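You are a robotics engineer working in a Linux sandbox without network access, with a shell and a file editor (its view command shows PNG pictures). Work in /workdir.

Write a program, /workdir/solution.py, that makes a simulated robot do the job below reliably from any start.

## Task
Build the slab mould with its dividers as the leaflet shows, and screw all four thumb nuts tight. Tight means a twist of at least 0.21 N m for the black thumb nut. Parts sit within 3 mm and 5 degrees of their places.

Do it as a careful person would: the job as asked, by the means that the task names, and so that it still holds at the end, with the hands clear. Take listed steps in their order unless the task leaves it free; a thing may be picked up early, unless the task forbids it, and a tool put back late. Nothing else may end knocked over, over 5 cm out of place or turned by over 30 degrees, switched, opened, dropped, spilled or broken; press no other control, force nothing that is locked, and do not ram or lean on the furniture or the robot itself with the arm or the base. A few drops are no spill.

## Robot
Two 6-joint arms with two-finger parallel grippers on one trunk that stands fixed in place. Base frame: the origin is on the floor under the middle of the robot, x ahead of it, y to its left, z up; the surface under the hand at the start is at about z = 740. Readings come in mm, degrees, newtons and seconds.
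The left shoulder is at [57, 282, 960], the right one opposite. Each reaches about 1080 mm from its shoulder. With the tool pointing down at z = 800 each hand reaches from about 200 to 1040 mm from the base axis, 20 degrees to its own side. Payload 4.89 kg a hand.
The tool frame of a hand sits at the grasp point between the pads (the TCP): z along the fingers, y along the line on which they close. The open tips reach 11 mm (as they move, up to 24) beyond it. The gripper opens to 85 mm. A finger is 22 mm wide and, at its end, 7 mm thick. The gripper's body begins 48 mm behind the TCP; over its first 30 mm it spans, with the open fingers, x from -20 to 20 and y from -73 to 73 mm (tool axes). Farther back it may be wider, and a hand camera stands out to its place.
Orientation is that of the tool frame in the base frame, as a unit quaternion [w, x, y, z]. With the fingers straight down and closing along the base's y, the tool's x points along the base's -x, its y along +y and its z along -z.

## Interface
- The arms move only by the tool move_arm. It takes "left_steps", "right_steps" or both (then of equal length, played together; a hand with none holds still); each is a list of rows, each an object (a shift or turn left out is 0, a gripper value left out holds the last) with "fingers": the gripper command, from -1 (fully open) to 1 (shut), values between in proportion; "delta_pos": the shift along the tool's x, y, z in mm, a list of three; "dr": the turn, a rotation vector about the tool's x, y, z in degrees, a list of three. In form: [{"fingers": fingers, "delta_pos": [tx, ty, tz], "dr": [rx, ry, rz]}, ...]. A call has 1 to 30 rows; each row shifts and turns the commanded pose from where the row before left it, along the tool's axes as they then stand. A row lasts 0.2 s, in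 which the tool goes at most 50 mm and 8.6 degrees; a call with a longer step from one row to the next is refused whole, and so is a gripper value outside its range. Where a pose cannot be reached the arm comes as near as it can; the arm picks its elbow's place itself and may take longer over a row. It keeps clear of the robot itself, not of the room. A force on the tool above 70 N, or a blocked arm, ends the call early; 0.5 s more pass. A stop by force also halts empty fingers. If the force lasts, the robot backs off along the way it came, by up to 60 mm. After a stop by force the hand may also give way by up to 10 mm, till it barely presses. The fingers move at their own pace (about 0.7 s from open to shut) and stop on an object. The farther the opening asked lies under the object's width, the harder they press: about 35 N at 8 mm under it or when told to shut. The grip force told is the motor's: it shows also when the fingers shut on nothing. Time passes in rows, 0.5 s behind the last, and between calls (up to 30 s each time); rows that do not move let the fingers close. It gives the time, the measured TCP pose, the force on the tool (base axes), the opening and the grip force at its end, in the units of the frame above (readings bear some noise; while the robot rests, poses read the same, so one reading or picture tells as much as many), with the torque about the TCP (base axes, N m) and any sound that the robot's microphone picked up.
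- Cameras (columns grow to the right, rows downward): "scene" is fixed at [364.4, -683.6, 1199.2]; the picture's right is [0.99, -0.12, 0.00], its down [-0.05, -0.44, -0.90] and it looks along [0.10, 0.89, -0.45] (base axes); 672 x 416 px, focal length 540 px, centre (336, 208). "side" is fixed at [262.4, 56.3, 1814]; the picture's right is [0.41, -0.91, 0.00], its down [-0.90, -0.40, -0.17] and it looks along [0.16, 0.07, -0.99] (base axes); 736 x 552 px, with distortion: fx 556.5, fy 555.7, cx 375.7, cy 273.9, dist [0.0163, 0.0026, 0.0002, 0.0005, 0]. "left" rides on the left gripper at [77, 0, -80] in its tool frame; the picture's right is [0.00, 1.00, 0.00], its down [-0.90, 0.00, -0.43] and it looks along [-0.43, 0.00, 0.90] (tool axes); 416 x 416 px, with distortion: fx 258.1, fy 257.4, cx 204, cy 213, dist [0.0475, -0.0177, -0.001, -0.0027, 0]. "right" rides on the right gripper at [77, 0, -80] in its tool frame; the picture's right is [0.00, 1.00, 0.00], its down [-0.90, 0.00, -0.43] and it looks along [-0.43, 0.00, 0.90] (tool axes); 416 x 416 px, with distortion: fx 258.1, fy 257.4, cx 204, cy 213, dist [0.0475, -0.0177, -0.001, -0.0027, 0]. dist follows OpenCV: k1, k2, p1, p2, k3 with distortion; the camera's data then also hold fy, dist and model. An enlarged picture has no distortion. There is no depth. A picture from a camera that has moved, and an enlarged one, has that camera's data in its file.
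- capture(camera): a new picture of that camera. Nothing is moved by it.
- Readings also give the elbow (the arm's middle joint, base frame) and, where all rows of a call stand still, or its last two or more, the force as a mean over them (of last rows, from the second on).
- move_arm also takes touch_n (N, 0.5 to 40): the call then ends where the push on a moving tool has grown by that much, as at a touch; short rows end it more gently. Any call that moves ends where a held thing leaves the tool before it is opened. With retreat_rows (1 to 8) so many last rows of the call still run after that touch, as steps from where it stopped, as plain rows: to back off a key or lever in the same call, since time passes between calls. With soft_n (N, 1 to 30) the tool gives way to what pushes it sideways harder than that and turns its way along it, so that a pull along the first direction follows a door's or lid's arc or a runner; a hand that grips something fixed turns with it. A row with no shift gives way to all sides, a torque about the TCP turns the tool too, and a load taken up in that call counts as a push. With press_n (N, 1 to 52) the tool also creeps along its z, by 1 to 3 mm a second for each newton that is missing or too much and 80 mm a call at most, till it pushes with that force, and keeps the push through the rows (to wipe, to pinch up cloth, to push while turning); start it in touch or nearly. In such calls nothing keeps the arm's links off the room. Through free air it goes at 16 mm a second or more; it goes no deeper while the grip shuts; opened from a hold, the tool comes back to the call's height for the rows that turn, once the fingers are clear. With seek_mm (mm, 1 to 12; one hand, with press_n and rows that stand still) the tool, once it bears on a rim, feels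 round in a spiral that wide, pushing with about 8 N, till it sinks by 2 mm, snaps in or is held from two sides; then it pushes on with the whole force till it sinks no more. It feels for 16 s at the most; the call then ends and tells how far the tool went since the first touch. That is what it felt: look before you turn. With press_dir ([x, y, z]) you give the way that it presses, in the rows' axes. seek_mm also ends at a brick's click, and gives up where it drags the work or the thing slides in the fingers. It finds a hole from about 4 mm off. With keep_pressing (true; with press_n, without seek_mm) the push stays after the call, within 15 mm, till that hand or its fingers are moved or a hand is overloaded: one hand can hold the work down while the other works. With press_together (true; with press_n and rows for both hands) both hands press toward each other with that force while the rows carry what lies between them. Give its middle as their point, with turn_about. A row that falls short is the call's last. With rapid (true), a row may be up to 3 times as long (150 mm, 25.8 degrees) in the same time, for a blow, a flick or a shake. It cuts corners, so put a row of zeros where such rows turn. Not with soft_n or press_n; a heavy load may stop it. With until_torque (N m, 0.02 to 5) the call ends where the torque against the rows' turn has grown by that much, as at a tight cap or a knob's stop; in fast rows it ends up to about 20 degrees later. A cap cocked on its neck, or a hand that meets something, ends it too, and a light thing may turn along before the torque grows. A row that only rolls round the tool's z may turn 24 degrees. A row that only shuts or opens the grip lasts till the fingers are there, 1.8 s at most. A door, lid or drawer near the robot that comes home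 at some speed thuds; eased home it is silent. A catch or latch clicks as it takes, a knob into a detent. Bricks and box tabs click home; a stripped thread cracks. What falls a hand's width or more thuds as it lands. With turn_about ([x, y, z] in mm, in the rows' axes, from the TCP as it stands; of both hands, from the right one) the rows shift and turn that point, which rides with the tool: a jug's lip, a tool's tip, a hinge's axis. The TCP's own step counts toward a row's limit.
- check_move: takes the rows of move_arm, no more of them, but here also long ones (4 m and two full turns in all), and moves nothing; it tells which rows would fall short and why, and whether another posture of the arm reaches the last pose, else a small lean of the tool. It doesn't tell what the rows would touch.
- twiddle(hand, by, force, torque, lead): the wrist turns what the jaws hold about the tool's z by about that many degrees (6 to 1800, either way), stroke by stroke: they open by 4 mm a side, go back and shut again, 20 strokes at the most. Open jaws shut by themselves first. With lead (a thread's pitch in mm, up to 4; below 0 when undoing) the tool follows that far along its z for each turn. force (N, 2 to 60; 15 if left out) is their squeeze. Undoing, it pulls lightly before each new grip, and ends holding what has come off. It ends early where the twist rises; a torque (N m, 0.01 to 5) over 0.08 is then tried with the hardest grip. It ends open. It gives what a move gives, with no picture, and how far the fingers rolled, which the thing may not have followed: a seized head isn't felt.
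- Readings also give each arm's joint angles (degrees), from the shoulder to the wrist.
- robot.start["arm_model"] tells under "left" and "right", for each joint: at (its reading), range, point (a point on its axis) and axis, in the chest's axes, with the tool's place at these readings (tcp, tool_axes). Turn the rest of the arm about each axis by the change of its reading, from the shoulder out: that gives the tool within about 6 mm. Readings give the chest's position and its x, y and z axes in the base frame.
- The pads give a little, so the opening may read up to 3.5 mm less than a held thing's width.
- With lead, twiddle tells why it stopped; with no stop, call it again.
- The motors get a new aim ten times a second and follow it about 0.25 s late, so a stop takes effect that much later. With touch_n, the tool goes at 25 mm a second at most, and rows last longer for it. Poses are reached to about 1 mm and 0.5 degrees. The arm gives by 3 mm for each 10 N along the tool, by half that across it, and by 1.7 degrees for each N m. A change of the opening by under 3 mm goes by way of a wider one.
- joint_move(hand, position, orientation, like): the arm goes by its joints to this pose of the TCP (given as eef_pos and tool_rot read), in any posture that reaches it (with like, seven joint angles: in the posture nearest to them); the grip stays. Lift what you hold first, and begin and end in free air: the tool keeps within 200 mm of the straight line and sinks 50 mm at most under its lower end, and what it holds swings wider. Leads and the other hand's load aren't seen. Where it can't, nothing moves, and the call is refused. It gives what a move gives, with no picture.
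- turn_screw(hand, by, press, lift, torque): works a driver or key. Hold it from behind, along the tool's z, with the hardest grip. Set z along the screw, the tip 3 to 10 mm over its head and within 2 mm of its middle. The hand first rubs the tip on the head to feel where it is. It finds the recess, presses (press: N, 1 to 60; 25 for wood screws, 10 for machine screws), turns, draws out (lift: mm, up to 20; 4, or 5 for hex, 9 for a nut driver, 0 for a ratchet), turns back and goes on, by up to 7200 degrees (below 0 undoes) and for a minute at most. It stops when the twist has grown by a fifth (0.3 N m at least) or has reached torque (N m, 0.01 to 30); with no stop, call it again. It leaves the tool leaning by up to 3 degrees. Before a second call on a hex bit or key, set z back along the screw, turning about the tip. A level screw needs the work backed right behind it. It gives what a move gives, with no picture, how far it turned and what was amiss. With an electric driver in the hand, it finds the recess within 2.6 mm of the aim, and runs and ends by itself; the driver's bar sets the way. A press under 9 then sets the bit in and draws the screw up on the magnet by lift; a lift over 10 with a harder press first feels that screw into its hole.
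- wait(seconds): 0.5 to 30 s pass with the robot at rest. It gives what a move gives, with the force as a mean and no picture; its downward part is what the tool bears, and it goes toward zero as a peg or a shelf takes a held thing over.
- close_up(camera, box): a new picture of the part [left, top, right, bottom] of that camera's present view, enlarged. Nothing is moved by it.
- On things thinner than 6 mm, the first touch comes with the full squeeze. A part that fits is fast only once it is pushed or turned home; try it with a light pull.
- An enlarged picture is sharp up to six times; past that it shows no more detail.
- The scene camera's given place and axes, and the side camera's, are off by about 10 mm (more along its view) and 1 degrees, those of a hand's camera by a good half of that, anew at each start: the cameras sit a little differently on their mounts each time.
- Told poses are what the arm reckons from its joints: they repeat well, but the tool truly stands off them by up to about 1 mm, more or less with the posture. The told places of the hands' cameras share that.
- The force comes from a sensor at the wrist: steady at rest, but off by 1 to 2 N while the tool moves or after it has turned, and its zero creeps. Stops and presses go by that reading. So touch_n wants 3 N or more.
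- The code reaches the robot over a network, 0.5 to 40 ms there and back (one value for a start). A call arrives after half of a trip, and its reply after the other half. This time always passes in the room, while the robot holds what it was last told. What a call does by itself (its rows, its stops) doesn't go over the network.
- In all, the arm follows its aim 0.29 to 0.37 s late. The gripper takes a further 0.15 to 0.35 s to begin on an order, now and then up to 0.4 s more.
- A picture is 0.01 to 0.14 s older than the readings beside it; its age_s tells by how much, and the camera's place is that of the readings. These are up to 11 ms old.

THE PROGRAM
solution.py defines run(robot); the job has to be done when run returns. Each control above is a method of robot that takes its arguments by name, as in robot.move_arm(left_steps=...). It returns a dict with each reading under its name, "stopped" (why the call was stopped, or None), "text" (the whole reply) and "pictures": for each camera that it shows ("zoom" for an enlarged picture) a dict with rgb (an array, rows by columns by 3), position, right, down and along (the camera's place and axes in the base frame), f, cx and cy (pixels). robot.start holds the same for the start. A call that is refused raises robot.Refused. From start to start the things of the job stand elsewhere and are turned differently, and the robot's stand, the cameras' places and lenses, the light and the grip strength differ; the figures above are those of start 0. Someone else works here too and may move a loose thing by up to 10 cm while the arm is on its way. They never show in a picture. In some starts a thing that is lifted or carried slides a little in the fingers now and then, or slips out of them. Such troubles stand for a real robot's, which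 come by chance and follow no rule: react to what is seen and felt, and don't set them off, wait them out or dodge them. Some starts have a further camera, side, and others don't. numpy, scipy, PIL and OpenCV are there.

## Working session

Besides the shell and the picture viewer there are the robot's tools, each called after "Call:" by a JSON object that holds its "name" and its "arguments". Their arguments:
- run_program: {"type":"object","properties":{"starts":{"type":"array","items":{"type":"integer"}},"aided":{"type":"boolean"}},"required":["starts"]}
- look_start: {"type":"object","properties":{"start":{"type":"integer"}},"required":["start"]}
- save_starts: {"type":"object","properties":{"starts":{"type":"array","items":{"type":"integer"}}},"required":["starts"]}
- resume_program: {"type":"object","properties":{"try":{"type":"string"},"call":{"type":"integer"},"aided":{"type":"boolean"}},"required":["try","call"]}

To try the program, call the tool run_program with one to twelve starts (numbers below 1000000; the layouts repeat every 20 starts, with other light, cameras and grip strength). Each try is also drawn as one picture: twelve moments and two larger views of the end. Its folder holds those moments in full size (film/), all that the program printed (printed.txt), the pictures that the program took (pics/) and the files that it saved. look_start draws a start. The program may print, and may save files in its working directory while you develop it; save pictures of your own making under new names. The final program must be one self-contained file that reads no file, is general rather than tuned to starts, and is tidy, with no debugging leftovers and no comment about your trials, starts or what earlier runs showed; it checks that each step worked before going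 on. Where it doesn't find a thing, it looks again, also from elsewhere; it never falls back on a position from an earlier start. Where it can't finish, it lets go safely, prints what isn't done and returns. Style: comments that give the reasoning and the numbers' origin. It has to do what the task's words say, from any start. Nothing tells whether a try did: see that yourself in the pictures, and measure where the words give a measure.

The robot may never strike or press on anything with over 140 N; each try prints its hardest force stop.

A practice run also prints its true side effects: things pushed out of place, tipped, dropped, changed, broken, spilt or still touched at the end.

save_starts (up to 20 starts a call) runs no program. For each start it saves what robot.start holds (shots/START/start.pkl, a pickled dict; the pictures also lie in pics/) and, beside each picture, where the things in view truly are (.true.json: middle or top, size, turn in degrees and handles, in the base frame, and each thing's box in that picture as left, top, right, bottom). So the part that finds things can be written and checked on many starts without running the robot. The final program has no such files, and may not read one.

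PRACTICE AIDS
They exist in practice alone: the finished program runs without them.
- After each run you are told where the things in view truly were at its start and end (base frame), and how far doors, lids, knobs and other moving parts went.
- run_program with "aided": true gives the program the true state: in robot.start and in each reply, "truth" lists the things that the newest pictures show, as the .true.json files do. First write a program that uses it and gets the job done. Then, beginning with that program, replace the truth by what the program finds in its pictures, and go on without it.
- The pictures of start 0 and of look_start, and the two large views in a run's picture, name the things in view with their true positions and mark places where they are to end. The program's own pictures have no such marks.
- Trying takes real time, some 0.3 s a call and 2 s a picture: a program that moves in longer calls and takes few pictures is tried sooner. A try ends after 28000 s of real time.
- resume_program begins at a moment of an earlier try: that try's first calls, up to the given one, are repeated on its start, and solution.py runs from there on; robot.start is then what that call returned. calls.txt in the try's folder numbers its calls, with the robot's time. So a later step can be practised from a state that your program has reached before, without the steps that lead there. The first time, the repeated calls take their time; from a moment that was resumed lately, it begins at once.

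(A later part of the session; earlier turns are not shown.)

```bash
cd /workdir; sed -n 1,480p src/f_job.py
```

```text
# ---------------------------------------------------------------------------- the job

def show(frame):  #DEV
    return "[%.2f %.2f %.2f | %.2f %.2f %.2f]" % (*frame[:3, 3], *angles(frame))  #DEV


def note(*words):  #DEV
    print(*words, flush=True)  #DEV


MAP_LOW, MAP_HIGH = (170.0, -680.0), (930.0, 840.0)     # the table as far as the arms reach
REACH = 870.0               # Hand.stretch up to which the arm still has room to move
CRAMPED = 280.0             # Hand.stretch under which a hand at the table meets the robot itself
SHOULDER_ROOM = 380.0       # Hand.stretch under which an arm's shoulder is in the other hand's way
# The leaflet's easel stands behind the base: its foot this far from the mould's middle, and
# reaching at most this far to either side. It leans back by 0.4 mm for each mm of height.
EASEL_FOOT, EASEL_SIDE, EASEL_LEAN = 127.0, 290.0, 0.4
EASEL_ROOM = 150.0          # what that leaves, with 30 mm to spare, at the height of a carried part
MOST_YAW = 125.0            # beyond that the hand's camera stands out toward the easel
# The room's walls stand 360 mm behind the mould and 785 mm to its left. The wrist is 80 mm
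# thick, and the left one stands out by 210 mm.
BACK_ROOM, LEFT_ROOM = 280.0, 570.0
# How high over the table a fallen part is looked for: it may lie on the base, the walls, the
# dividers or their rack. Its size in a plan is near enough within 14 mm of the right level.
FALLEN_LEVELS = (0.0, 20.0, 48.0, 76.0)
GIVERS_SHIFT = 55.0         # from a part's middle; that leaves 15 mm between the two grippers
SLIDE = 7.0                 # allowance for a part that has slid down a little in the fingers
# What the fingertips may read on a part that sits: the 3 mm asked for, less the up to 1.5 mm
# that the arm gives when it presses. Below that the part is missing.
SITS_FROM, SITS_TO = -4.0, 1.5
TIGHT = 0.3                 # N m: the 0.21 asked for, and twice the torque reading's scatter
WOUND_BACK = 85.0           # the hand's yaw on a stud, so that it has room to turn clockwise
FIRST_TURN = 150.0          # of a nut, before it is let go; the thread takes it within 30 degrees
ATTEMPTS = 9                # for one part


class Seat:
    """A place on the mould: the part's pose there, in the mould's frame, and what guides it in.

    A guide is (pose of a part that is there already, its kind, a point in that part's frame):
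    the middle of a groove or slot. A stud is (pose of its tip, None, its middle).
    """

    def __init__(self, name, kind, place, guides=(), ledges=()):
        self.name, self.kind, self.place, self.guides = name, kind, place, guides
        # How far over its seat the part may catch on something, from the highest down.
        self.ledges = [z - (place[2, 3] - kind.height) for z in ledges]

    def poses(self):
        """A part without grooves fits either way round."""
        return [self.place] if self.kind.grooved else [self.place, self.place @ pose(yaw=180)]


def leaflet():
    """The seats, in one list for each step of the leaflet."""
    def stud(x, y):
        return pose(x * STUD_X, y * STUD_Y, STUD_TOP), None, np.zeros(3)

    def guide(seat, point):
        local = apply(inv(seat.place), [*point, seat.place[2, 3]])
        return seat.place, seat.kind, local

    long_walls = [Seat(f"{name} long wall", LONG_WALL, pose(0, y * STUD_Y, WALL_TOP, 90 + 90 * y),
                       [stud(-1, y), stud(1, y)], [STUD_TOP, STUD_SHOULDER]) for y, name in ((-1, "far"), (1, "near"))]
    short_walls = [Seat(f"{name} short wall", SHORT_WALL, pose(x * SHORT_WALL_X, 0, WALL_TOP, 90 * x),
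                        [guide(wall, (x * SHORT_WALL_X, y * (STUD_Y - 7.5))) for wall, y in zip(long_walls, (-1, 1))],
                        [WALL_TOP]) for x, name in ((-1, "right"), (1, "left"))]
    long_dividers = [Seat(f"{name} long divider", LONG_DIVIDER, pose(0, y * LONG_DIVIDER_Y, DIVIDER_TOP),
                          [guide(wall, (x * (SHORT_WALL_X - 5.5), y * LONG_DIVIDER_Y))
                           for wall, x in zip(short_walls, (-1, 1))],
                          [WALL_TOP]) for y, name in ((-1, "far"), (1, "near"))]
    # Chamfers guide the short dividers on all sides, so the studs place them well enough.
    near_studs = [stud(-1, 1), stud(1, 1)]
    short_dividers = [Seat(f"short divider {k + 1}", SHORT_DIVIDER, pose(x, 0, DIVIDER_TOP, 90),
                           near_studs, [DIVIDER_TOP, WALL_TOP, DIVIDER_TOP / 2])
                      for k, x in enumerate(SHORT_DIVIDER_X)]
    batten_top = WALL_TOP + BATTEN.height
    battens = [Seat(f"{name} batten", BATTEN, pose(x * STUD_X, 0, batten_top, 90),
                    near_studs, [STUD_TOP, STUD_SHOULDER]) for x, name in ((-1, "right"), (1, "left"))]
    # The nuts go on from left to right, so that each arm can take those on its own side.
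    nuts = [[Seat(f"{depth} {side} thumb nut", NUT, pose(x * STUD_X, y * STUD_Y, batten_top + NUT.height),
                  [stud(x, y)], [STUD_TOP])]
            for x, side in ((1, "left"), (-1, "right")) for y, depth in ((-1, "far"), (1, "near"))]
    return [long_walls, short_walls, long_dividers, short_dividers, battens, *nuts]


def stopovers(kind):
    """Where a part can be stood on the mould, within reach of both hands and a quarter turn from its seats.

    Walls stand on the liner, battens on the dividers, nuts on the middle of a batten.
    """
    if kind.perch is None:
        return []
    spots = [(x * STUD_X, 0) for x in (-1, 1)] if kind is NUT else [(0, yaw) for yaw in (0, 180)]
    return [Seat("stopover", kind, pose(x, 0, kind.perch + kind.height, yaw)) for x, yaw in spots]


class Held:
    """A part in a hand, or under it: its pose in the hand's frame, and where it came from."""

    def __init__(self, hand, kind, place, gripped=False):
        self.hand, self.kind, self.origin = hand, kind, place
        self.in_hand = inv(hand.pose) @ place
        if gripped:     # the flat pads centre the part and set it square
            yaw, pitch, _ = angles(self.in_hand)
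            yaw = yaw if kind is NUT else 180 * round(yaw / 180)
            self.in_hand = pose(self.in_hand[0, 3], 0, self.in_hand[2, 3], yaw, pitch)

    def sight(self, free, search):
        """The fit of the part's outline in a new picture, and its pose in the hand by that."""
        hand, outline = self.hand, self.kind.outline
        if self.kind is not NUT:
            # The camera sees the part from beside the fingers to a little behind itself. Of the
            # edges across the part, only those below the camera are taken.
            x = apply(self.in_hand, outline[:, :3])[:, 0] - hand.lens[0]
            seen = (x > -22) & (x < np.where(np.abs(outline[:, 4]) > 0.99, -hand.lens[0] - 16, 20))
            if self.kind.width < 10:
                # A sheet's side, seen at a glancing angle, can pass for its top: that edge is left out.
                seen &= outline[:, 4] * apply(inv(self.in_hand), hand.lens)[1] < self.kind.width / 2 + 0.3
            outline = outline[seen]
        view = hand.zoom(apply(hand.pose @ self.in_hand, outline[:, :3]), 8)
        fit = Fit([view], view.hand @ self.in_hand, outline, self.kind, free, search)
        note("  sight", show(inv(self.in_hand) @ inv(view.hand) @ fit.pose), f"{fit.along:.2f} {fit.across:.2f} g {getattr(fit, 'growth', 0):.2f}", "gap", hand.gap)  #DEV
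        return fit, inv(view.hand) @ fit.pose

    def is_gripped(self):
        """Checks the grip by the opening and by eye, and takes the part's place between the pads from that."""
        if not self.kind.width - 3.5 < self.hand.gap < self.kind.width + 2:
            return False
        if self.kind in (NUT_BOSS_UP, NUT_ON_RIM):      # their outlines hold only from above
            return True
        fit, in_hand = self.sight(SHIFT, 3)
        self.in_hand[1, 3] = in_hand[1, 3]
        return fit.across > 0.5

    def feet(self):
        return apply(self.in_hand, [(x * self.kind.length / 2, 0, -self.kind.height) for x in (-1, 1)])

    def loaded_end(self, force, torque):
        """Which end bears a push from below: 1 or -1 along the hand's x, 0 for both."""
        lever = -1000 * torque[1] / max(force[2], 1.0) - self.in_hand[0, 3]
        return int(np.sign(lever)) if abs(lever) > self.kind.length / 4 else 0

    def search(self, aim, force, end):
        """Poses of the hand that move a caught end round in rings, while the other end stays.

        A ring begins where a chamfer would push the part: along the sideways force.
        """
        middle = pose(self.in_hand[0, 3])
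        first = math.atan2(force[1], force[0])
        for radius in (1.0, 1.8, 2.6):
            for turn in first + np.linspace(0, 2 * math.pi, 8, endpoint=False):
                x, y = radius * math.cos(turn), radius * math.sin(turn)
                swing = math.degrees(end * y / self.kind.length)
                yield aim @ middle @ pose(x, y / 2 if end else y, 0, swing) @ inv(middle)


class Job:
    def __init__(self, robot):
        self.robot = robot
        self.left, self.right = Hand(robot, "left"), Hand(robot, "right")
        self.active = None
        self.mould = None
        self.home = None        # the mould's middle where it was first seen; the room is reckoned from it
        self.overview = []
        self.guesses = {}       # for each kind, where loose parts were seen
        self.dropped = False    # whether a part has slipped out since the last one was fitted
        self.steps = leaflet()
        self.done = []

    @property
    def table(self):
        return 740.0 if self.mould is None else self.mould[2, 3] - LINER_OVER_TABLE

    @property
    def clear(self):
        """The height of the TCP at which open fingers pass over all parts, nuts on the studs too."""
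        return self.table + 145

    def open_seats(self):
        return [seat for step in self.steps for seat in step if seat not in self.done]

    # ------------------------------------------------------------------------ getting about

    def other(self, hand):
        return self.left if hand is self.right else self.right

    def parking(self, hand, upright=False):
        """Out at its own side; or folded upright, which turns the arm's shoulder away from the table."""
        if upright:
            return pose(260, 280 * hand.outward, 1360)
        y = min(520.0, (0.0 if self.home is None else self.home[1]) + LEFT_ROOM - 140) if hand is self.left else -520.0
        return pose(420, y, 1040, yaw_of(hand.aim) if hand.held else 0)

    def park(self, hand, upright=False):
        hand.travel(self.parking(hand, upright), over=950)

    def use(self, hand, spot=None):
        """Clears the other arm out of this hand's way, also to a spot; calibrates its camera at its first use."""
        other = self.other(hand)
        upright = spot is not None and other.stretch(spot) < SHOULDER_ROOM
        if apart(other.aim, self.parking(other, upright)) > 5:
            if self.active is hand:
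                self.park(hand)
            self.park(other, upright)
        self.active = hand
        if hand.liner_height is None:
            self.calibrate(hand)
        self.mould = at_height(self.mould, hand.liner_height)
        return hand

    def carry_height(self, held):
        """The TCP's height at which the part's foot passes 30 mm over the nuts on the studs."""
        return self.table + 130 + held.kind.height - held.in_hand[2, 3]

    def move(self, hand, goal, gap=None):
        """Takes a hand, and what it holds, over all parts to a pose, keeping in front of the easel."""
        over = self.carry_height(hand.held) if hand.held else self.clear
        ends = hand.held.feet() if hand.held else np.array([(0, y, 0) for y in (-50, 50)])
        limit = self.home[0] + EASEL_ROOM
        stops = []
        if abs(yaw_of(goal) - yaw_of(hand.aim)) > 25:
            x, y, z = hand.aim[:3, 3]
            x = min(x, limit - np.linalg.norm(ends[:, :2], axis=1).max())
            stops = [pose(x, y, z, yaw_of(end)) for end in (hand.aim, goal)]
        if abs(goal[1, 3] - hand.aim[1, 3]) > 60:
            for end in [goal] if stops else [hand.aim, goal]:
                excess = apply(end, ends)[:, 0].max() - limit
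                stops += [shifted(end, -excess)] if excess > 0 else []
        for stop in stops:
            hand.travel(at_height(stop, max(stop[2, 3], over)), over)
        hand.travel(goal, over, gap)

    def within_room(self, goal):
        """A viewing pose, drawn in as far as it takes to keep the hand off the easel and the walls."""
        x, y, z = goal[:3, 3] - (*self.home, self.table)
        excess = apply(goal, [0, 0, WRIST_HEIGHT])[0] - self.home[0] - BACK_ROOM
        if abs(y) < EASEL_SIDE + 80:
            excess = max(excess, x + 45 - EASEL_FOOT - EASEL_LEAN * z)
        return shifted(goal, -max(excess, 0), -max(y + 50 - LEFT_ROOM, 0))

    def can_take(self, hand, goal):
        return hand.stretch(goal) < REACH and abs(yaw_of(goal)) < MOST_YAW and hand.can_roll_to(goal)

    # ------------------------------------------------------------------------ looking round

    def look_down(self, hand, x, y):
        """A picture from 420 mm over the table, above the easel; it covers some 320 by 600 mm."""
        goal = hand.over((x, y, self.table), 420, pitch=12)
        hand.travel(goal if self.home is None else self.within_room(goal), over=self.table + 210, gap=FULL_GAP)
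        return hand.look()

    def find_mould(self, hand):
        """Finds the liner from high up, looking where it was last and then all over the table."""
        spots = [(540, 90), (420, -60), (420, 300), (660, 300), (660, -60)]
        if self.mould is not None:
            spots.insert(0, (self.mould[0, 3] + 10, self.mould[1, 3]))
        for x, y in spots:
            x = min(x, hand.axis[0] + math.sqrt(max(740 ** 2 - (y - hand.axis[1]) ** 2, 300 ** 2)))
            view = self.look_down(hand, x, y)
            guess = Plan([view], self.table + LINER_OVER_TABLE, MAP_LOW, MAP_HIGH, 2.0).liner()
            if guess is not None:
                fit = Fit([view], guess, LINER_OUTLINE, "liner", LEVEL, search=8, reach=5)
                note("mould", fit)  #DEV
                self.mould = fit.pose if fit.sure() else guess
                self.home = self.mould[:2, 3] if self.home is None else self.home
                return
        raise Trouble("the mould base is not to be seen")

    def calibrate(self, hand):
        """Finds how the hand's camera really sits, from views of the liner at many poses.

        Heights tell the camera's lean, shifts its turn, yaws its place beside the fingers and
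        pitches its place along them. The poses change little by little, so each view is foreseen well enough.
        """
        hand.mount = np.eye(4)
        self.find_mould(hand)
        turn = yaw_of(self.mould) - 90
        corners = [(x, y, 0) for x in (-107, 107) for y in (-78, 78)]
        sightings, unclear = [], 0
        for yaw, pitch, height, aside in ((0, 0, 400, 0), (0, 0, 220, 0), (0, -20, 240, 0), (30, 10, 260, 0),
                                          (80, 0, 230, 0), (80, 0, 380, 0), (0, 14, 300, -120), (0, 14, 300, 120),
                                          (-80, 0, 380, 0), (-80, 0, 230, 0)):
            ahead = height * math.tan(math.radians(14 - 0.9 * pitch))
            goal = hand.over(self.mould[:3, 3], height, turn + yaw, pitch, ahead, aside)
            excess = max(0.0, hand.stretch(goal) - 820)     # a stretched arm looks from nearer itself
            goal[:2, 3] -= excess * (goal[:2, 3] - hand.axis[:2]) / np.linalg.norm(goal[:2, 3] - hand.axis[:2])
            hand.travel(goal, over=self.clear)
            rough = Fit([hand.look()], self.mould, LINER_OUTLINE, "liner", LEVEL_AND_HEIGHT, search=12, reach=7)
            views = [hand.zoom(apply(rough.pose, corner), 30) for corner in corners]
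            fit = Fit(views, rough.pose, LINER_OUTLINE, "liner", range(6), reach=3)
            if not fit.sure(0.45):
                unclear += 1
                continue
            sightings += [(view.hand, rows, apply(inv(view.camera), spots)) for view, rows, spots in fit.matches]
            hand.mount, self.mould, miss = solve_mount(sightings, hand.mount, self.mould)
        note("calib", show(hand.mount), show(self.mould), f"{miss:.3f}", unclear)  #DEV
        if unclear > 2 or miss > 0.5:
            raise Trouble(f"the {hand.side} camera's views of the liner do not agree")
        hand.liner_height = self.mould[2, 3]

    def survey(self):
        """Pictures of the whole table, in two rows, each hand taking its own side."""
        views = []
        for hand in (self.right, self.left) if self.active is self.right else (self.left, self.right):
            self.use(hand)
            near_y, far_y = self.home[1] + np.array((150, 400) if hand is self.left else (-160, -400))
            for x, y in ((650, near_y), (400, near_y), (400, far_y), (650, far_y)):
                views.append(self.look_down(hand, x, y))
        self.overview, self.guesses = views, {}

    def perched(self, kind, points):
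        """Whether points lie on the mould, clear of its seats, where a loose part may stand."""
        x, y, _ = np.moveaxis(np.abs(apply(inv(self.mould), points)), -1, 0)
        return (kind.perch is not None) & (np.abs(x - STUD_X * (kind is NUT)) < kind.length / 2 + 14) & (y < 70)

    def perch_level(self, kind):
        return self.mould[2, 3] + kind.perch + kind.height

    def at_rest(self, kind, place):
        """The pose, at the height at which a loose part's top is at that spot. A fallen one may lie at any."""
        if kind is not kind.upright:
            return place
        return at_height(place, self.perch_level(kind) if self.perched(kind, place[:3, 3]) else self.table + kind.rest)

    def loose_parts(self, plan, kind, allowed=True):
        """(score, pose) of the parts of a kind that a plan shows, other than those fitted; the best first."""
        # The table's rim is of the long walls' wood; other parts may lie over it.
        mask = plan.table(0 if kind.upright is LONG_WALL else 24)
        if kind is kind.upright and plan.z > self.table + kind.rest + 10:
            mask = self.perched(kind, plan.points)
        elif kind is kind.upright:
            local = np.abs(apply(inv(self.mould), plan.points))
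            mask &= (local[..., 0] > BASE_SIZE[0] / 2 + 4) | (local[..., 1] > BASE_SIZE[1] / 2 + 8)
        found = []
        for score, place in plan.find(kind, mask & allowed):
            behind, aside = place[:2, 3] - self.home
            on_easel = behind > EASEL_FOOT and abs(aside) < 170
            if behind < BACK_ROOM and abs(aside) < LEFT_ROOM + 30 and not on_easel:
                found.append((score, place))
        return found

    def guesses_for(self, kind):
        """Where the overview shows parts of a kind, in the order in which they are to be taken."""
        if kind in self.guesses:
            return self.guesses[kind]
        if kind is kind.upright:
            plan = Plan(self.overview, self.table + kind.rest, MAP_LOW, MAP_HIGH, 2.0)
            found = self.loose_parts(plan, kind, ~plan.leaflet())
            if kind.perch is not None:
                plan = Plan(self.overview, self.perch_level(kind), self.mould[:2, 3] - 220, self.mould[:2, 3] + 220, 2.0)
                found = sorted(found + self.loose_parts(plan, kind), key=lambda item: -item[0])
            places = [place for _, place in found]
            count = sum(seat.kind is kind for seat in self.open_seats())
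            # Nuts go from left to right; other parts from the outside in, which makes room for the next.
            likely = sorted(places[:count], key=lambda p: -p[1, 3] if kind is NUT else -apart(p, self.mould))
            places = likely + places[count:count + 1]
        else:
            plans = [Plan(self.overview, self.table + kind.rest + z, MAP_LOW, MAP_HIGH, 3.0) for z in FALLEN_LEVELS]
            found = [item for plan in plans for item in self.loose_parts(plan, kind) if item[0] > 0.4]
            places = []
            for _, place in sorted(found, key=lambda item: -item[0]):
                if len(places) < 3 and all(apart(place, better) > 60 for better in places):
                    places.append(place)
        note("guesses", kind.name, [(round(s, 2), *np.round(p[:3, 3]).tolist()) for s, p in found])  #DEV
        self.guesses[kind] = places
        return places

    def find_part(self, seats):
        """A hand, and the shape and exact pose of a loose part for these seats; that pose becomes the first guess.

        If no guess holds, all the table is looked at again, also for parts that have fallen over.
        One that was dropped may lie in the way of others, so it comes first.
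        """
        kind = seats[0].kind
        for again in (False, True):
            if again or not self.overview:
                self.survey()
            for shape in filter(None, (kind.fallen, kind) if self.dropped else (kind, kind.fallen if again else None)):
                guesses = self.guesses_for(shape)
                while guesses:
                    hand = self.use(self.choose_hand(guesses[0], seats), guesses[0])
                    if (seen := self.inspect(hand, shape, guesses[0])) is not None:
                        guesses[0] = seen[1]
                        return hand, *seen
                    guesses.pop(0)
        raise Trouble(f"no loose {kind.name} is to be seen")

    def viewpoint(self, hand, kind, guess):
        """A pose that the arm can take to see all of a part, at best from straight above; or None."""
        height = 210 if kind is NUT else 290 if kind is LONG_WALL or kind is not kind.upright else 250
        along, lean = (0, 0) if kind is NUT else (wrap(yaw_of(guess), 180), 18)
        back, across = (along - math.copysign(turn, along) for turn in (180, 90))
        slant = 0.35 * height
        for yaw, pitch, ahead in ((along, lean, 0), (along, 0, slant), (back, lean, 0), (back, 0, slant),
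                                  (across, 0, slant)):
            goal = self.within_room(hand.over(guess[:3, 3], height, yaw, pitch, ahead))
            if self.can_take(hand, goal) and hand.can_go(goal):
                return goal
        return None

    def inspect(self, hand, kind, guess):
        """Looks closely at a part. Its shape and exact pose, or None if none is thereabouts."""
        for _ in range(3):
            guess = self.at_rest(kind, guess)
            if (goal := self.viewpoint(hand, kind, guess)) is None:
                return None
            self.move(hand, goal, gap=FULL_GAP)
            views = [hand.look()]
            levels = [guess[2, 3]] if kind is kind.upright else self.table + kind.rest + np.array(FALLEN_LEVELS)
            plans = [Plan(views, z, guess[:2, 3] - 260, guess[:2, 3] + 260, 1.5) for z in levels]
            found = [(score - apart(place, guess) / 150, place)
                     for plan in plans for score, place in self.loose_parts(plan, kind) if score > 0.35]
            if not found:
                return None
            place = self.at_rest(kind, max(found, key=lambda item: item[0])[1])
            note("inspect", kind.name, show(guess), "->", show(place), [round(s, 2) for s, _ in found])  #DEV
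            if apart(place, guess) < 15 and (kind is NUT or abs(wrap(yaw_of(place) - yaw_of(guess), 180)) < 8):
                break
            guess = place
        if kind is NUT:
            return self.inspect_nut(hand, place)
        halves = [[(0, 0, 0), (x * kind.length / 2, 0, 0)] for x in (-1, 1)]
        views = [hand.zoom(apply(place, half), kind.width / 2 + 8) for half in halves]
        # Grooves and slots tell which way round a part is. A fallen part's height is known only roughly.
        turns = (0, 180) if kind.grooved or kind is not kind.upright else (0,)
        lifts, reach = ((0,), 1.5) if kind is kind.upright else ((-20, -10, 0, 10), 3.0)
        fits = [Fit(views, place @ pose(0, 0, lift, turn), kind.outline, kind, LEVEL_AND_HEIGHT, search=5, reach=reach)
                for turn in turns for lift in lifts]
        best = max(fits, key=lambda fit: fit.along + fit.across)
        note("  fits", best, [(round(f.along, 2), round(f.across, 2), round(f.pose[2, 3])) for f in fits])  #DEV
        return (kind, self.at_rest(kind, best.pose)) if best.sure(0.7) else None

    def inspect_nut(self, hand, place):
        """How the nut lies that is under the camera, and its exact pose; None if it is no nut."""
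        views = [hand.zoom(place[:3, 3], 25)]
        fit = Fit(views, place, NUT.outline, NUT, SHIFT, search=5)
        note("  nut", fit)  #DEV
        if fit.sure(0.6):
            # The knob's back is plain; the boss shows as a ring, on the half that casts a shadow.
            boss = Fit(views, fit.pose, NUT_BOSS_UP.outline, NUT, SHIFT)
            note("  boss", boss)  #DEV
            return NUT_BOSS_UP if boss.along + boss.across > 0.6 else NUT, fit.pose
        top = raised(place, NUT_ON_RIM.height - NUT.height)
        fits = [Fit(views, top @ pose(yaw=turn), NUT_ON_RIM.outline, NUT, LEVEL, search=6) for turn in range(0, 360, 20)]
        best = max(fits, key=lambda fit: fit.along + fit.across)
        note("  rim", best, [round(f.along + f.across, 2) for f in fits])  #DEV
        return (NUT_ON_RIM, best.pose) if best.sure(0.6) else None

    # ------------------------------------------------------------------------ picking up

    def choose_hand(self, guess, seats):
        """The hand that has to stretch least for a part and the nearest of its seats."""
        def stretch(hand):
            if hand.stretch(guess) < CRAMPED:
                return REACH
            return max(hand.stretch(guess), min(hand.stretch(self.mould @ seat.place) for seat in seats))

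        # A change of hands takes time, so the one at work goes on while it has room to spare.
        if stretch(self.active) < REACH - 90:
            return self.active
        return min((self.left, self.right), key=stretch)

    def room(self, grip, gap):
        """How far the gripper, at a pose and opening, stays from the mould as it stands by now."""
        points = apply(inv(self.mould) @ grip, gripper_outline(gap))
        boxes = [(np.eye(4), BASE_SIZE)] + [(seat.place, (seat.kind.length, seat.kind.width)) for seat in self.done]
        boxes += [(pose(x * STUD_X, y * STUD_Y, STUD_TOP), (8, 8)) for x in (-1, 1) for y in (-1, 1)]
        room = math.inf
        for top, size in boxes:
            local = apply(inv(top), points)
            outside = np.maximum(np.abs(local[local[:, 2] < 1.5, :2]) - np.array(size) / 2, 0)
            room = np.linalg.norm(outside, axis=1).min(initial=room)
        return room

    def ways(self, hand, kind, place, seats):
        """The ways to take a part to a seat, as (the hand's pose on the part, seat, the part's pose in it).

        The best come first: those that grip the middle, where the part's weight cannot turn it
        in the fingers, and that roll the wrist least. A part that is handed over has no place.
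```

```bash
cd /workdir; sed -n 481,998p src/f_job.py
```

```text
        """
        z = TIP_REACH - kind.grip_depth
        if kind is NUT:
            grips = [pose(0, 0, z, yaw) for yaw in (0, 45, -45, 60, -60, 90, -90)]
        else:
            # A short wall may stand so near the mould that its middle cannot be reached. These
            # shifts keep an end or a groove under the camera.
            shifts = (0, -11, -23, 35, 47) if kind is SHORT_WALL else (0,)
            grips = [pose(yaw=turn) @ pose(shift, 0, z) for shift in shifts for turn in (0, 180)]
        ways = []
        for grip, (order, seat) in itertools.product(grips, enumerate(seats)):
            # A nut goes on its stud with the hand wound back, whatever its grip.
            wound_back = pose(*apply(self.mould, seat.place[:3, 3]), WOUND_BACK - yaw_of(grip))
            for target in [inv(self.mould) @ wound_back] if kind is NUT else seat.poses():
                ends = [end @ grip for end in (place, self.mould @ target) if end is not None]
                if all(self.can_take(hand, end) and self.room(end, kind.opening) > 3 for end in ends):
                    cost = 30 * abs(grip[0, 3]) + 100 * order + sum(abs(yaw_of(end)) for end in ends)
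                    ways.append((cost, ends, (grip, seat, target)))
        return [way[1:] for way in sorted(ways, key=lambda way: way[0])]

    def choose_way(self, hand, kind, place, seats, skip=0):
        """The best way that the arm can really go, after passing over `skip` of them; or None."""
        ways = self.ways(hand, kind, place, seats)
        skip %= max(len(ways), 1)
        return next((way for ends, way in ways[skip:] + ways[:skip] if self.can_dip(hand, *ends)), None)

    def can_dip(self, hand, *goals):
        return hand.can_go(*[stop for goal in goals for stop in (raised(goal, 120), goal, raised(goal, 120))])

    def draw_aside(self, hand, place, by):
        """Slides a part along its own y, with the fingertips on its top."""
        note("== draw aside", by)  #DEV
        self.move(hand, pose(*place[:2, 3], self.clear, wrap(yaw_of(place) + 90, 180)), gap=40)
        hand.feel_down(place[2, 3] + TIP_REACH + 8, 5, touch=8)
        if hand.feel_down(place[2, 3] + TIP_REACH - 8, 1.5) and hand.pose[2, 3] < place[2, 3] + TIP_REACH + 3:
            pressed = raised(hand.aim, -3)      # some 6 N
            hand.follow([pressed] + hand.line(pressed, shifted(pressed, *by * place[:2, 1]), speed=4))
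        hand.go(raised(hand.aim, 20))

    def lookout(self, hand, kind, goal):
        """The pose just off a part from which the camera sees its landmark, if any, from straight above."""
        return goal @ pose(-kind.landmark - hand.lens[0] if kind.landmark else 0, 0, kind.grip_depth + 12)

    def come_down(self, hand, kind, goal):
        self.move(hand, at_height(goal, max(self.clear, goal[2, 3])), gap=kind.opening)
        if hand.feel(goal, 5, touch=8):
            raise Trouble(f"the hand met something on its way to the {kind.name}")
        hand.go(goal)

    def pick(self, hand, kind, place, grip):
        """Comes down to a part, makes sure that it is still there, and lifts it."""
        self.come_down(hand, kind, self.lookout(hand, kind, place @ grip))
        fit, _ = Held(hand, kind, place).sight(SHIFT if kind is NUT else LEVEL, 5)
        if not fit.sure() or kind is NUT and apart(fit.pose, place) > 2:
            raise Trouble(f"the {kind.name} is no longer where it was seen")
        # A nut is now seen at a slant, less exactly than before.
        return self.lift(self.grasp(hand, kind, place if kind is NUT else fit.pose, grip))

    def grasp(self, hand, kind, place, grip):
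        """Grips the part that is just before the fingers."""
        goal = place @ grip
        above = backed(goal, kind.grip_depth + 12)
        hand.go(above)
        hand.align(above, np.array([[-30, 0, -TIP_REACH], [30, 0, -TIP_REACH]]), 0.5)
        if kind.height < kind.grip_depth:
            # A sheet that lies flat: the tips feel for what it lies on, and leave room for their swing.
            if hand.feel(goal, 1.5, touch=4):
                hand.go(raised(hand.aim, 2.5))
        elif hand.feel(goal, 4, touch=6):
            raise Trouble(f"the fingers met something on their way to the {kind.name}")
        hand.open_to(0)
        held = Held(hand, kind, place, gripped=True)
        if not held.is_gripped():
            hand.open_to(kind.opening)
            hand.go(above)
            raise Trouble(f"the fingers missed the {kind.name}")
        note("  in hand", show(held.in_hand))  #DEV
        hand.held = held
        return held

    def lift(self, held):
        """Slowly while the part may still rub on what it stands in, then up to the height for carrying."""
        hand = held.hand
        if not hand.follow(hand.line(hand.aim, raised(hand.aim, 24), 6, eased=False), still=0):
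            raise Trouble(f"lifting the {held.kind.name} was stopped: {hand.reply['stopped']}")
        hand.go(at_height(hand.aim, self.carry_height(held)), speed=30)
        return held

    def release(self, held):
        hand = held.hand
        hand.open_to(held.kind.opening)
        hand.held = None
        hand.go(backed(hand.aim, held.kind.grip_depth + 10), speed=15)

    def set_down(self, held, place):
        """Stands the held part on a place, by feel, and lets go; gives its pose there."""
        hand = held.hand
        goal = place @ inv(held.in_hand)
        self.move(hand, at_height(goal, self.carry_height(held)))
        if not hand.feel(raised(goal, 30), 5, touch=6):
            hand.align(raised(goal, 30), held.feet(), 0.4)
        hand.feel_down(goal[2, 3] - 4, 2.0)
        standing = hand.pose @ held.in_hand
        self.release(held)
        return pose(*standing[:2, 3], place[2, 3], yaw_of(standing))

    # ------------------------------------------------------------------------ fallen parts

    def bare_share(self, view, kind, place, x, side):
        """How much bare table or liner a view shows where a finger would come down beside a fallen part."""
        along, out = np.meshgrid(x + np.arange(-13, 14), side * (kind.width / 2 + np.arange(6, 18)))
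        rgb = view.colours(apply(place, np.stack([along, out, np.full(out.shape, -kind.height)], axis=-1)))
        return float(np.mean(np.maximum(likeness(rgb, "table"), likeness(rgb, "shaded liner")) > 0.5))

    def choose_giver(self, hand, kind, place):
        """A hand and its grip across a fallen part that is under this hand's camera.

        If the fingers have no room beside the part, it is drawn aside instead, and None is given.
        """
        view = hand.look()
        bare = {(end, side): self.bare_share(view, kind, place, end * GIVERS_SHIFT, side)
                for end in (-1, 1) for side in (-1, 1)}
        note("  bare", bare)  #DEV
        on_top = place[2, 3] > self.table + WALL_TOP + 10      # of the mould or the rack
        for giver in (hand, self.other(hand)):
            # The edge that belongs on top has to face the other hand; with a wall either will do.
            for end in (1, -1) if kind.upright.grooved else (-giver.outward,):
                grip = pose(yaw=90 - 90 * end) @ pose(GIVERS_SHIFT, 0, tip_reach(kind.opening) - kind.grip_depth)
                goal = place @ grip
                if ((on_top or min(bare[end, -1], bare[end, 1]) > 0.85) and giver.stretch(goal) < REACH
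                        and giver.can_roll_to(goal, spare=3) and self.can_dip(self.use(giver, place), goal)):
                    return giver, grip
        left, right = (bare[-1, side] + bare[1, side] for side in (1, -1))
        self.draw_aside(self.use(hand, place), place, math.copysign(25, left - right))
        return None

    def hand_over(self, flat, grip):
        """The other hand takes a part that is held across its height, as it would take it if it stood."""
        giver, taker, kind = flat.hand, self.other(flat.hand), flat.kind.upright
        # The hands lean by 45 degrees, each to its own side, where both arms have room for that
        # and the taker sees the part against the table.
        spot = self.home[0] + 20, np.clip(giver.aim[1, 3], -200, 280), self.table + 210
        self.move(self.use(giver), pose(*spot, roll=45 * taker.outward))
        top = pose(0, taker.outward * kind.height / 2, -kind.width / 2, roll=-90 * taker.outward)
        place = giver.pose @ pose(*flat.in_hand[:3, 3]) @ top @ pose(yaw=yaw_of(grip))
        lookout = self.lookout(taker, kind, place @ grip)
        taker.go(backed(lookout, 80), gap=kind.opening)
        taker.go(lookout, speed=20)
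        fit, _ = Held(taker, kind, place).sight(LEVEL, 5)
        if fit.across < 0.5:
            raise Trouble(f"the {kind.name} is not to be seen in the other hand")
        # Where its end does not stand out, the giver's measure of its place along itself is kept.
        place = fit.pose if fit.along > 0.5 else fit.pose @ pose((inv(fit.pose) @ place)[0, 3])
        held = self.grasp(taker, kind, place, grip)
        held.origin = raised(flat.origin, kind.height - kind.width)
        self.release(flat)
        giver.go(backed(giver.aim, 60))
        self.use(taker)
        return held

    def pass_nut(self, held, kind, giving, taking):
        """The other hand takes a nut by its knob, one finger going between this hand's two."""
        giver, taker = held.hand, self.other(held.hand)
        self.move(self.use(giver), giving)
        taker.go(backed(taking, 80), gap=kind.opening)
        taker.go(backed(taking, 30), speed=20)
        taken = self.grasp(taker, kind, taking @ pose(z=kind.grip_depth - TIP_REACH), pose(z=TIP_REACH - kind.grip_depth))
        taken.origin = at_height(held.origin, self.table + kind.rest)
        self.release(held)
        giver.go(backed(giver.aim, 60))
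        self.use(taker)
        return taken

    def turn_nut(self, held):
        """Hands a tumbled nut over, a quarter turn each time, till a hand holds it boss down.

        One hand grips along its axis and one across; they lean by 45 degrees, each to its own side.
        """
        side = held.hand.outward * (1 if held.kind is NUT_BOSS_UP else -1)     # of the one that grips along it
        knob = pose(self.home[0] + 20, np.clip(held.hand.aim[1, 3], -200, 280), self.table + 210)
        along = knob @ pose(roll=-45 * side) @ pose(z=18.5)     # the knob's middle lies that far before the TCP
        across = knob @ pose(roll=45 * side) @ pose(z=16.5, yaw=90 * side)
        if held.kind is NUT_BOSS_UP:
            held = self.pass_nut(held, NUT_ON_RIM, along, across @ pose(yaw=180))
        return self.pass_nut(held, NUT, across @ pose(yaw=yaw_of(held.in_hand)), along)

    # ------------------------------------------------------------------------ fitting in

    def sight_guides(self, hand, seat, yaw, search):
        """Corrects the mould's pose by a seat's guides, as a hand at the yaw for that seat sees them.

        False if one of them is not within `search` mm of where it should be.
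        """
        expected, seen = [], []
        for frame, kind, point in seat.guides:
            frame = self.mould @ frame
            spot = apply(frame, point)
            height = self.clear + hand.lens[2] - spot[2]
            # As nearly from above as the arm's reach and the easel allow.
            for ahead in np.arange(10, 0.6 * height, 5):
                goal = hand.over(spot, height, yaw, 0, ahead)
                if hand.stretch(goal) < REACH and apart(self.within_room(goal), goal) == 0:
                    break
            self.move(hand, goal, gap=seat.kind.opening)
            view = hand.zoom(spot, 20 + search)
            if kind is None:
                found = find_stud(view, frame, search)
            else:
                fit = Fit([view], frame, near(kind.outline, point, 22), kind, SHIFT, search)
                note("  guide", fit)  #DEV
                found = apply(fit.pose, point) if fit.sure(0.4) else None
            if found is None:
                return False
            note("  guide off", np.round((found - spot) @ goal[:3, :3], 2))  #DEV
            expected.append(spot)
            seen.append(found)
        expected, seen = np.array(expected), np.array(seen)
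        turn = 0.0
        if len(seen) == 2:
            (ex, ey, _), (sx, sy, _) = expected[1] - expected[0], seen[1] - seen[0]
            turn = wrap(math.degrees(math.atan2(sy, sx) - math.atan2(ey, ex)))
            note("  span", round(math.hypot(sx, sy) - math.hypot(ex, ey), 2), "turn", round(turn, 2))  #DEV
            if abs(math.hypot(sx, sy) - math.hypot(ex, ey)) > 3:    # more than the parts' play
                return False
        self.mould = pose(*seen.mean(axis=0), turn) @ pose(*-expected.mean(axis=0)) @ self.mould
        return True

    def locate_seat(self, hand, grip, seat, target):
        """Measures where the seat is, while the hand is still empty and hides nothing of it."""
        if not self.sight_guides(hand, seat, yaw_of(self.mould @ target @ grip), 5.5):
            before = self.mould     # someone may have moved the mould
            self.find_mould(hand)
            moved = apart(before, self.mould) > 15 or abs(wrap(yaw_of(before) - yaw_of(self.mould))) > 5
            note("  refound", moved, show(inv(before) @ self.mould))  #DEV
            self.mould = self.mould if moved else before
            # If it has not been moved, feeling for the seat will do even without its guides.
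            if not self.sight_guides(hand, seat, yaw_of(self.mould @ target @ grip), 15) and moved:
                raise Trouble(f"the seat of the {seat.name} is not to be seen")

    def line_up(self, held, seat, goal):
        """Holds the part exactly over its seat, and takes the load there as zero.

        It is clear of the highest ledge even if it has slid down to the fingertips.
        """
        hand, start = held.hand, raised(goal, seat.ledges[0] + held.kind.grip_depth + 3)
        self.move(hand, start)
        hand.tare()
        hand.align(start, held.feet(), 0.35)
        hand.tare()

    def insert(self, held, seat, place):
        """Lowers the part into its seat by feel. True if it seems to have gone all the way."""
        hand, ledges = held.hand, list(seat.ledges)
        goal = place @ inv(held.in_hand)
        self.line_up(held, seat, goal)
        aim = at_height(goal, hand.aim[2, 3])
        caught_at, caught_end, search, one_sided = math.inf, 0, None, 0.0
        seated = min(SLIDE + 2, ledges[-1] - 3)
        for _ in range(90):
            force, torque = hand.load(held.kind.height - held.in_hand[2, 3])
            height = hand.pose[2, 3] - goal[2, 3]
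            note("  down", show(inv(goal) @ hand.pose), np.round(force, 1), np.round(torque, 2))  #DEV
            # A push at one end shows in the torque as well. The readings scatter by 0.5 N, and a
            # batten tips in the fingers at 2.4 N, so a light push of that sort counts if it is read twice.
            before, one_sided = one_sided, (force[2] + 2000 * abs(torque[1]) / held.kind.length) / 2
            push = max(force[2], one_sided)
            caught = push > 2.2 or min(one_sided, before) > 1.2
            if caught and height < seated:
                return True
            if max(np.linalg.norm(force[:2]), abs(torque[2]) / 0.1) > (3.0 if caught else 1.4):
                # It rubs: give way by what the arm's springiness has stored.
                aim = aim @ pose(*np.clip(0.3 * force[:2], -0.9, 0.9), 0, np.clip(1.7 * torque[2], -0.4, 0.4))
            elif caught and height < min(held.kind.grip_depth, seat.ledges[-1] - 3):
                return True     # past all ledges: it must have slid far down in the fingers
            elif caught:
                end = held.loaded_end(force, torque)
                if height < caught_at - 2.5 or end not in (0, caught_end):
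                    caught_at, caught_end, search = height, end, held.search(aim, force, end)
                    note("  search", end)  #DEV
                # It slides on the ledge under a light push, and sinks where it fits.
                z = aim[2, 3] + (push > 4.5)
                if (aim := next(search, None)) is None:
                    return False
                aim = at_height(aim, z)
            elif any(-4 < height - ledge < SLIDE + 6 for ledge in ledges):
                # Near a ledge it goes step by step, since a touch on the move pushes too hard.
                aim = raised(aim, -1 if push > 1.2 else -2)
            else:
                stop = max([ledge + SLIDE + 3 for ledge in ledges if ledge < height] + [-8])
                touched = hand.feel_down(goal[2, 3] + stop, 2.5, 5)
                aim, height = hand.aim, hand.pose[2, 3] - goal[2, 3]
                if stop < 0 and height < seated:
                    note("  seated", touched, show(inv(goal) @ hand.pose))  #DEV
                    return touched
                if touched:
                    ledges.append(height)
            hand.follow([aim], still=3)
        return False

    def press_home(self, hand, kind, place):
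        """Presses on the middle of a part's top with the shut fingers; gives how high that stands over its seat."""
        hand.open_to(0)
        # Turned across the part, the 22 mm wide tips cannot miss even a sheet's edge.
        yaw = yaw_of(hand.aim)
        above = pose(*place[:2, 3], hand.aim[2, 3], yaw - math.copysign(90, yaw - hand.heading(place)))
        hand.go(above)
        hand.feel_down(place[2, 3] + TIP_REACH - 8, 1.5, touch=8)
        high = hand.pose[2, 3] - TIP_REACH - place[2, 3]
        note("  placed", round(high, 2))  #DEV
        hand.go(above, gap=kind.opening)
        if high < SITS_FROM:
            raise Slipped(f"the {kind.name} is not in its seat")
        return high

    def fit_part(self, held, grip, seat, target):
        """Puts the held part into its seat, and makes sure that it sits."""
        hand, kind, origin, place = held.hand, held.kind, held.origin, self.mould @ target
        for _ in range(2):
            try:
                if not self.insert(held, seat, place):
                    self.lift(held)
                    continue
                self.release(held)
            except Slipped:     # right over its seat, it may well have dropped in
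                if apart(hand.pose @ held.in_hand, place) > 4:
                    raise
            high = self.press_home(hand, kind, place)
            if high < SITS_TO:
                return
            held = self.grasp(hand, kind, raised(place, high), grip)
            held.origin = origin
            self.lift(held)
        raise Trouble(f"the {seat.name} does not go in")

    def fit_nut(self, held, seat, target):
        """Sets the held nut on its stud and turns it down till it is tight."""
        hand, thread = held.hand, seat.ledges[0] - 1    # the stud's chamfer enters without turning
        goal = self.mould @ target @ inv(held.in_hand)
        try:
            self.line_up(held, seat, goal)
            hand.feel_down(goal[2, 3] + 2, 1.0)
        except Slipped:         # right over its stud, it may well have dropped onto it
            if apart(hand.pose, goal) > 4:
                raise
            high = self.press_home(hand, NUT, self.mould @ target)
            hand.go(at_height(goal, hand.aim[2, 3]), raised(goal, high))
        note("  nut down", show(inv(goal) @ hand.pose))  #DEV
        if not -3 < hand.pose[2, 3] - goal[2, 3] - thread < SLIDE + 1:
            raise Trouble(f"the {seat.name} does not meet its stud")
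        # The thread must have the nut before the fingers first let go, so they give it its first turn.
        start = raised(hand.aim, -0.5)      # 1.5 N more
        hand.follow([start] + hand.line(start, start @ pose(z=-THREAD_PITCH * FIRST_TURN / 360, yaw=-FIRST_TURN)))
        hand.open_to(NUT.opening)
        hand.held, sunk = None, THREAD_PITCH * FIRST_TURN / 360
        for _ in range(7):
            # Each time the hand is wound back, and takes hold at its full depth again.
            hand.go(raised(goal, max(thread - sunk, 0)))
            rolled, tight = hand.twiddle(1800, TIGHT)
            sunk += THREAD_PITCH * rolled / 360
            note("  twiddled", rolled, tight, show(inv(goal) @ hand.pose), "gap", hand.gap)  #DEV
            if hand.gap < NUT.width:
                raise Slipped(f"the {seat.name} has come off its stud")
            if tight and sunk > thread - 2:
                hand.go(raised(hand.aim, NUT.grip_depth + 10), speed=15)
                return
        raise GiveUp(f"the {seat.name} does not run down its thread and come tight")

    # ------------------------------------------------------------------------ the order of work

    def find_way(self, hand, place, seats, skip):
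        """(hand, the part's pose as it sees that, way) to one of the seats, trying this hand first; or None."""
        for hand in (hand, self.other(hand)):
            if not (seats and self.ways(hand, seats[0].kind, place, seats)):
                continue
            if hand is not self.active:     # each hand goes by its own camera
                seen = self.inspect(self.use(hand, place), seats[0].kind, place)
                place = place if seen is None else seen[1]
            if (way := self.choose_way(hand, seats[0].kind, place, seats, skip)) is not None:
                return hand, place, way
        return None

    def make_ready(self, hand, kind, place):
        """Helps a part along that neither hand can take straight to its seat."""
        # A wrist may be unable to turn a wall's grooves inward in one go, or an arm to reach both ends of the way.
        if (found := self.find_way(hand, place, stopovers(kind), 0)) is not None:
            note("== stopover")  #DEV
            hand, place, (grip, _, target) = found
            self.guesses[kind][0] = self.set_down(self.pick(hand, kind, place, grip), self.mould @ target)
        elif kind is BATTEN and self.room(raised(place, TIP_REACH - kind.grip_depth), kind.opening) < 5:
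            self.draw_aside(self.use(hand, place), place, math.copysign(22, -apply(inv(place), self.mould[:3, 3])[1]))
        else:
            self.guesses[kind].pop(0)
            raise Trouble(f"neither hand finds a way to take the {kind.name}")

    def attempt_standing(self, hand, place, seats, skip):
        """Takes a part that stands as it should. Gives the seat that it filled, or None if it only made it ready."""
        kind = seats[0].kind
        if (found := self.find_way(hand, place, seats, skip)) is None:
            return self.make_ready(hand, kind, place)
        hand, place, (grip, seat, target) = found
        note("==", seat.name, hand.side, "t", hand.reply["time"], "grip", show(grip))  #DEV
        self.locate_seat(hand, grip, seat, target)
        held = self.pick(hand, kind, place, grip)
        if kind is NUT:
            self.fit_nut(held, seat, target)
        else:
            self.fit_part(held, grip, seat, target)
        self.guesses[kind].pop(0)
        return seat

    def attempt_fallen(self, hand, place, seats):
        """Takes a part that lies on its side. A wall is stood on the liner; a divider cannot stand but in its seat."""
        kind = seats[0].kind
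        if (choice := self.choose_giver(hand, kind.fallen, place)) is None:
            return None
        giver, across = choice
        note("== fallen", kind.name, giver.side, show(place), show(across))  #DEV
        taker = self.use(self.other(giver))
        if (way := self.choose_way(taker, kind, None, stopovers(kind) or seats)) is None:
            raise Trouble(f"the {taker.side} hand finds no way to a seat for the {kind.name}")
        grip, seat, target = way
        if seat in seats:
            self.locate_seat(taker, grip, seat, target)
        self.come_down(self.use(giver, place), kind.fallen, raised(place @ across, 20))
        held = self.hand_over(self.lift(self.grasp(giver, kind.fallen, place, across)), grip)
        self.guesses[kind.fallen].pop(0)
        if seat not in seats:
            self.guesses_for(kind).insert(0, self.set_down(held, self.mould @ target))
            self.dropped = False
            return None
        self.fit_part(held, grip, seat, target)
        return seat

    def attempt_tumbled(self, hand, kind, place):
        """Takes a nut that lies on its rim or boss up, and stands it on a batten the right way up."""
        grips = [pose(0, 0, TIP_REACH - kind.grip_depth, yaw) for yaw in range(0, 360, 180 if kind is NUT_ON_RIM else 45)]
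        for giver, grip in itertools.product((hand, self.other(hand)), sorted(grips, key=lambda g: abs(yaw_of(place @ g)))):
            goal = place @ grip
            if (giver.stretch(goal) < REACH and giver.can_roll_to(goal) and self.room(goal, kind.opening) > 3
                    and self.can_dip(self.use(giver, place), goal)):
                break
        else:
            self.guesses[NUT].append(self.guesses[NUT].pop(0))
            raise Trouble(f"neither hand finds a way to take the {kind.name}")
        note("== tumbled", kind.name, giver.side, show(place), show(grip))  #DEV
        self.come_down(giver, kind, raised(goal, kind.grip_depth + 12))
        held = self.turn_nut(self.lift(self.grasp(giver, kind, place, grip)))
        if (way := self.choose_way(held.hand, NUT, None, stopovers(NUT))) is None:
            raise Trouble(f"the {held.hand.side} hand finds no place to stand the thumb nut")
        self.guesses[NUT][0] = self.set_down(held, self.mould @ way[2])

    def attempt(self, seats, number):
        # After a few failures another part of the kind gets its turn; that may make room as well.
        if number % 3 == 2 and (guesses := self.guesses.get(seats[0].kind)) and not self.perched(seats[0].kind, guesses[0][:3, 3]):
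            guesses.append(guesses.pop(0))
        hand, shape, place = self.find_part(seats)
        if shape in (NUT_BOSS_UP, NUT_ON_RIM):
            return self.attempt_tumbled(hand, shape, place)
        if shape is not shape.upright:
            return self.attempt_fallen(hand, place, seats)
        # What has failed twice is not tried a third time in the same way.
        return self.attempt_standing(hand, place, seats, skip=number // 2)

    def free_hands(self):
        """Raises empty hands clear, and puts back what a hand still holds."""
        for hand in (self.left, self.right):
            if hand.held is None and hand.aim[2, 3] < self.clear - 2:
                hand.go(at_height(hand.aim, self.clear), speed=20)
        for hand in (self.left, self.right):
            if hand.held is not None:
                self.use(hand, hand.held.origin)
                self.set_down(self.lift(hand.held), hand.held.origin)

    def fill(self, seats):
        for number in range(ATTEMPTS):
            try:
                self.free_hands()
                if (seat := self.attempt(seats, number)) is not None:
                    self.done.append(seat)
                    self.dropped = False
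                    return
            except (Trouble, self.robot.Refused) as trouble:
                print("Trying again:", trouble)
                note("!! failure:", trouble)  #DEV
                if isinstance(trouble, Slipped):
                    self.dropped, self.overview = True, []
        raise GiveUp(f"no {seats[0].kind.name} went in at {ATTEMPTS} attempts")

    def work(self):
        for step in self.steps:
            while seats := [seat for seat in step if seat not in self.done]:
                self.fill(seats)
        self.free_hands()
        self.park(self.active)

    def let_go(self):
        """Ends with empty hands: a part that cannot be put back is lowered till it bears on something."""
        try:
            self.free_hands()
        except (Trouble, self.robot.Refused):
            for hand in (self.left, self.right):
                if hand.held is not None:
                    held, hand.held = hand.held, None
                    hand.feel_down(self.table + TIP_REACH + 2, 3)
                    hand.open_to(held.kind.opening)
                    hand.follow(hand.line(hand.aim, at_height(hand.aim, self.clear), 20))


def run(robot):
    job = Job(robot)
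    try:
        job.work()
    except (Trouble, GiveUp, robot.Refused) as reason:
        print("Stopped:", reason)
    finally:
        job.let_go()
        left_over = [seat.name for seat in job.open_seats()]
        print("Not done: " + ", ".join(left_over) if left_over else "The mould is built and its four nuts are tight.")
```

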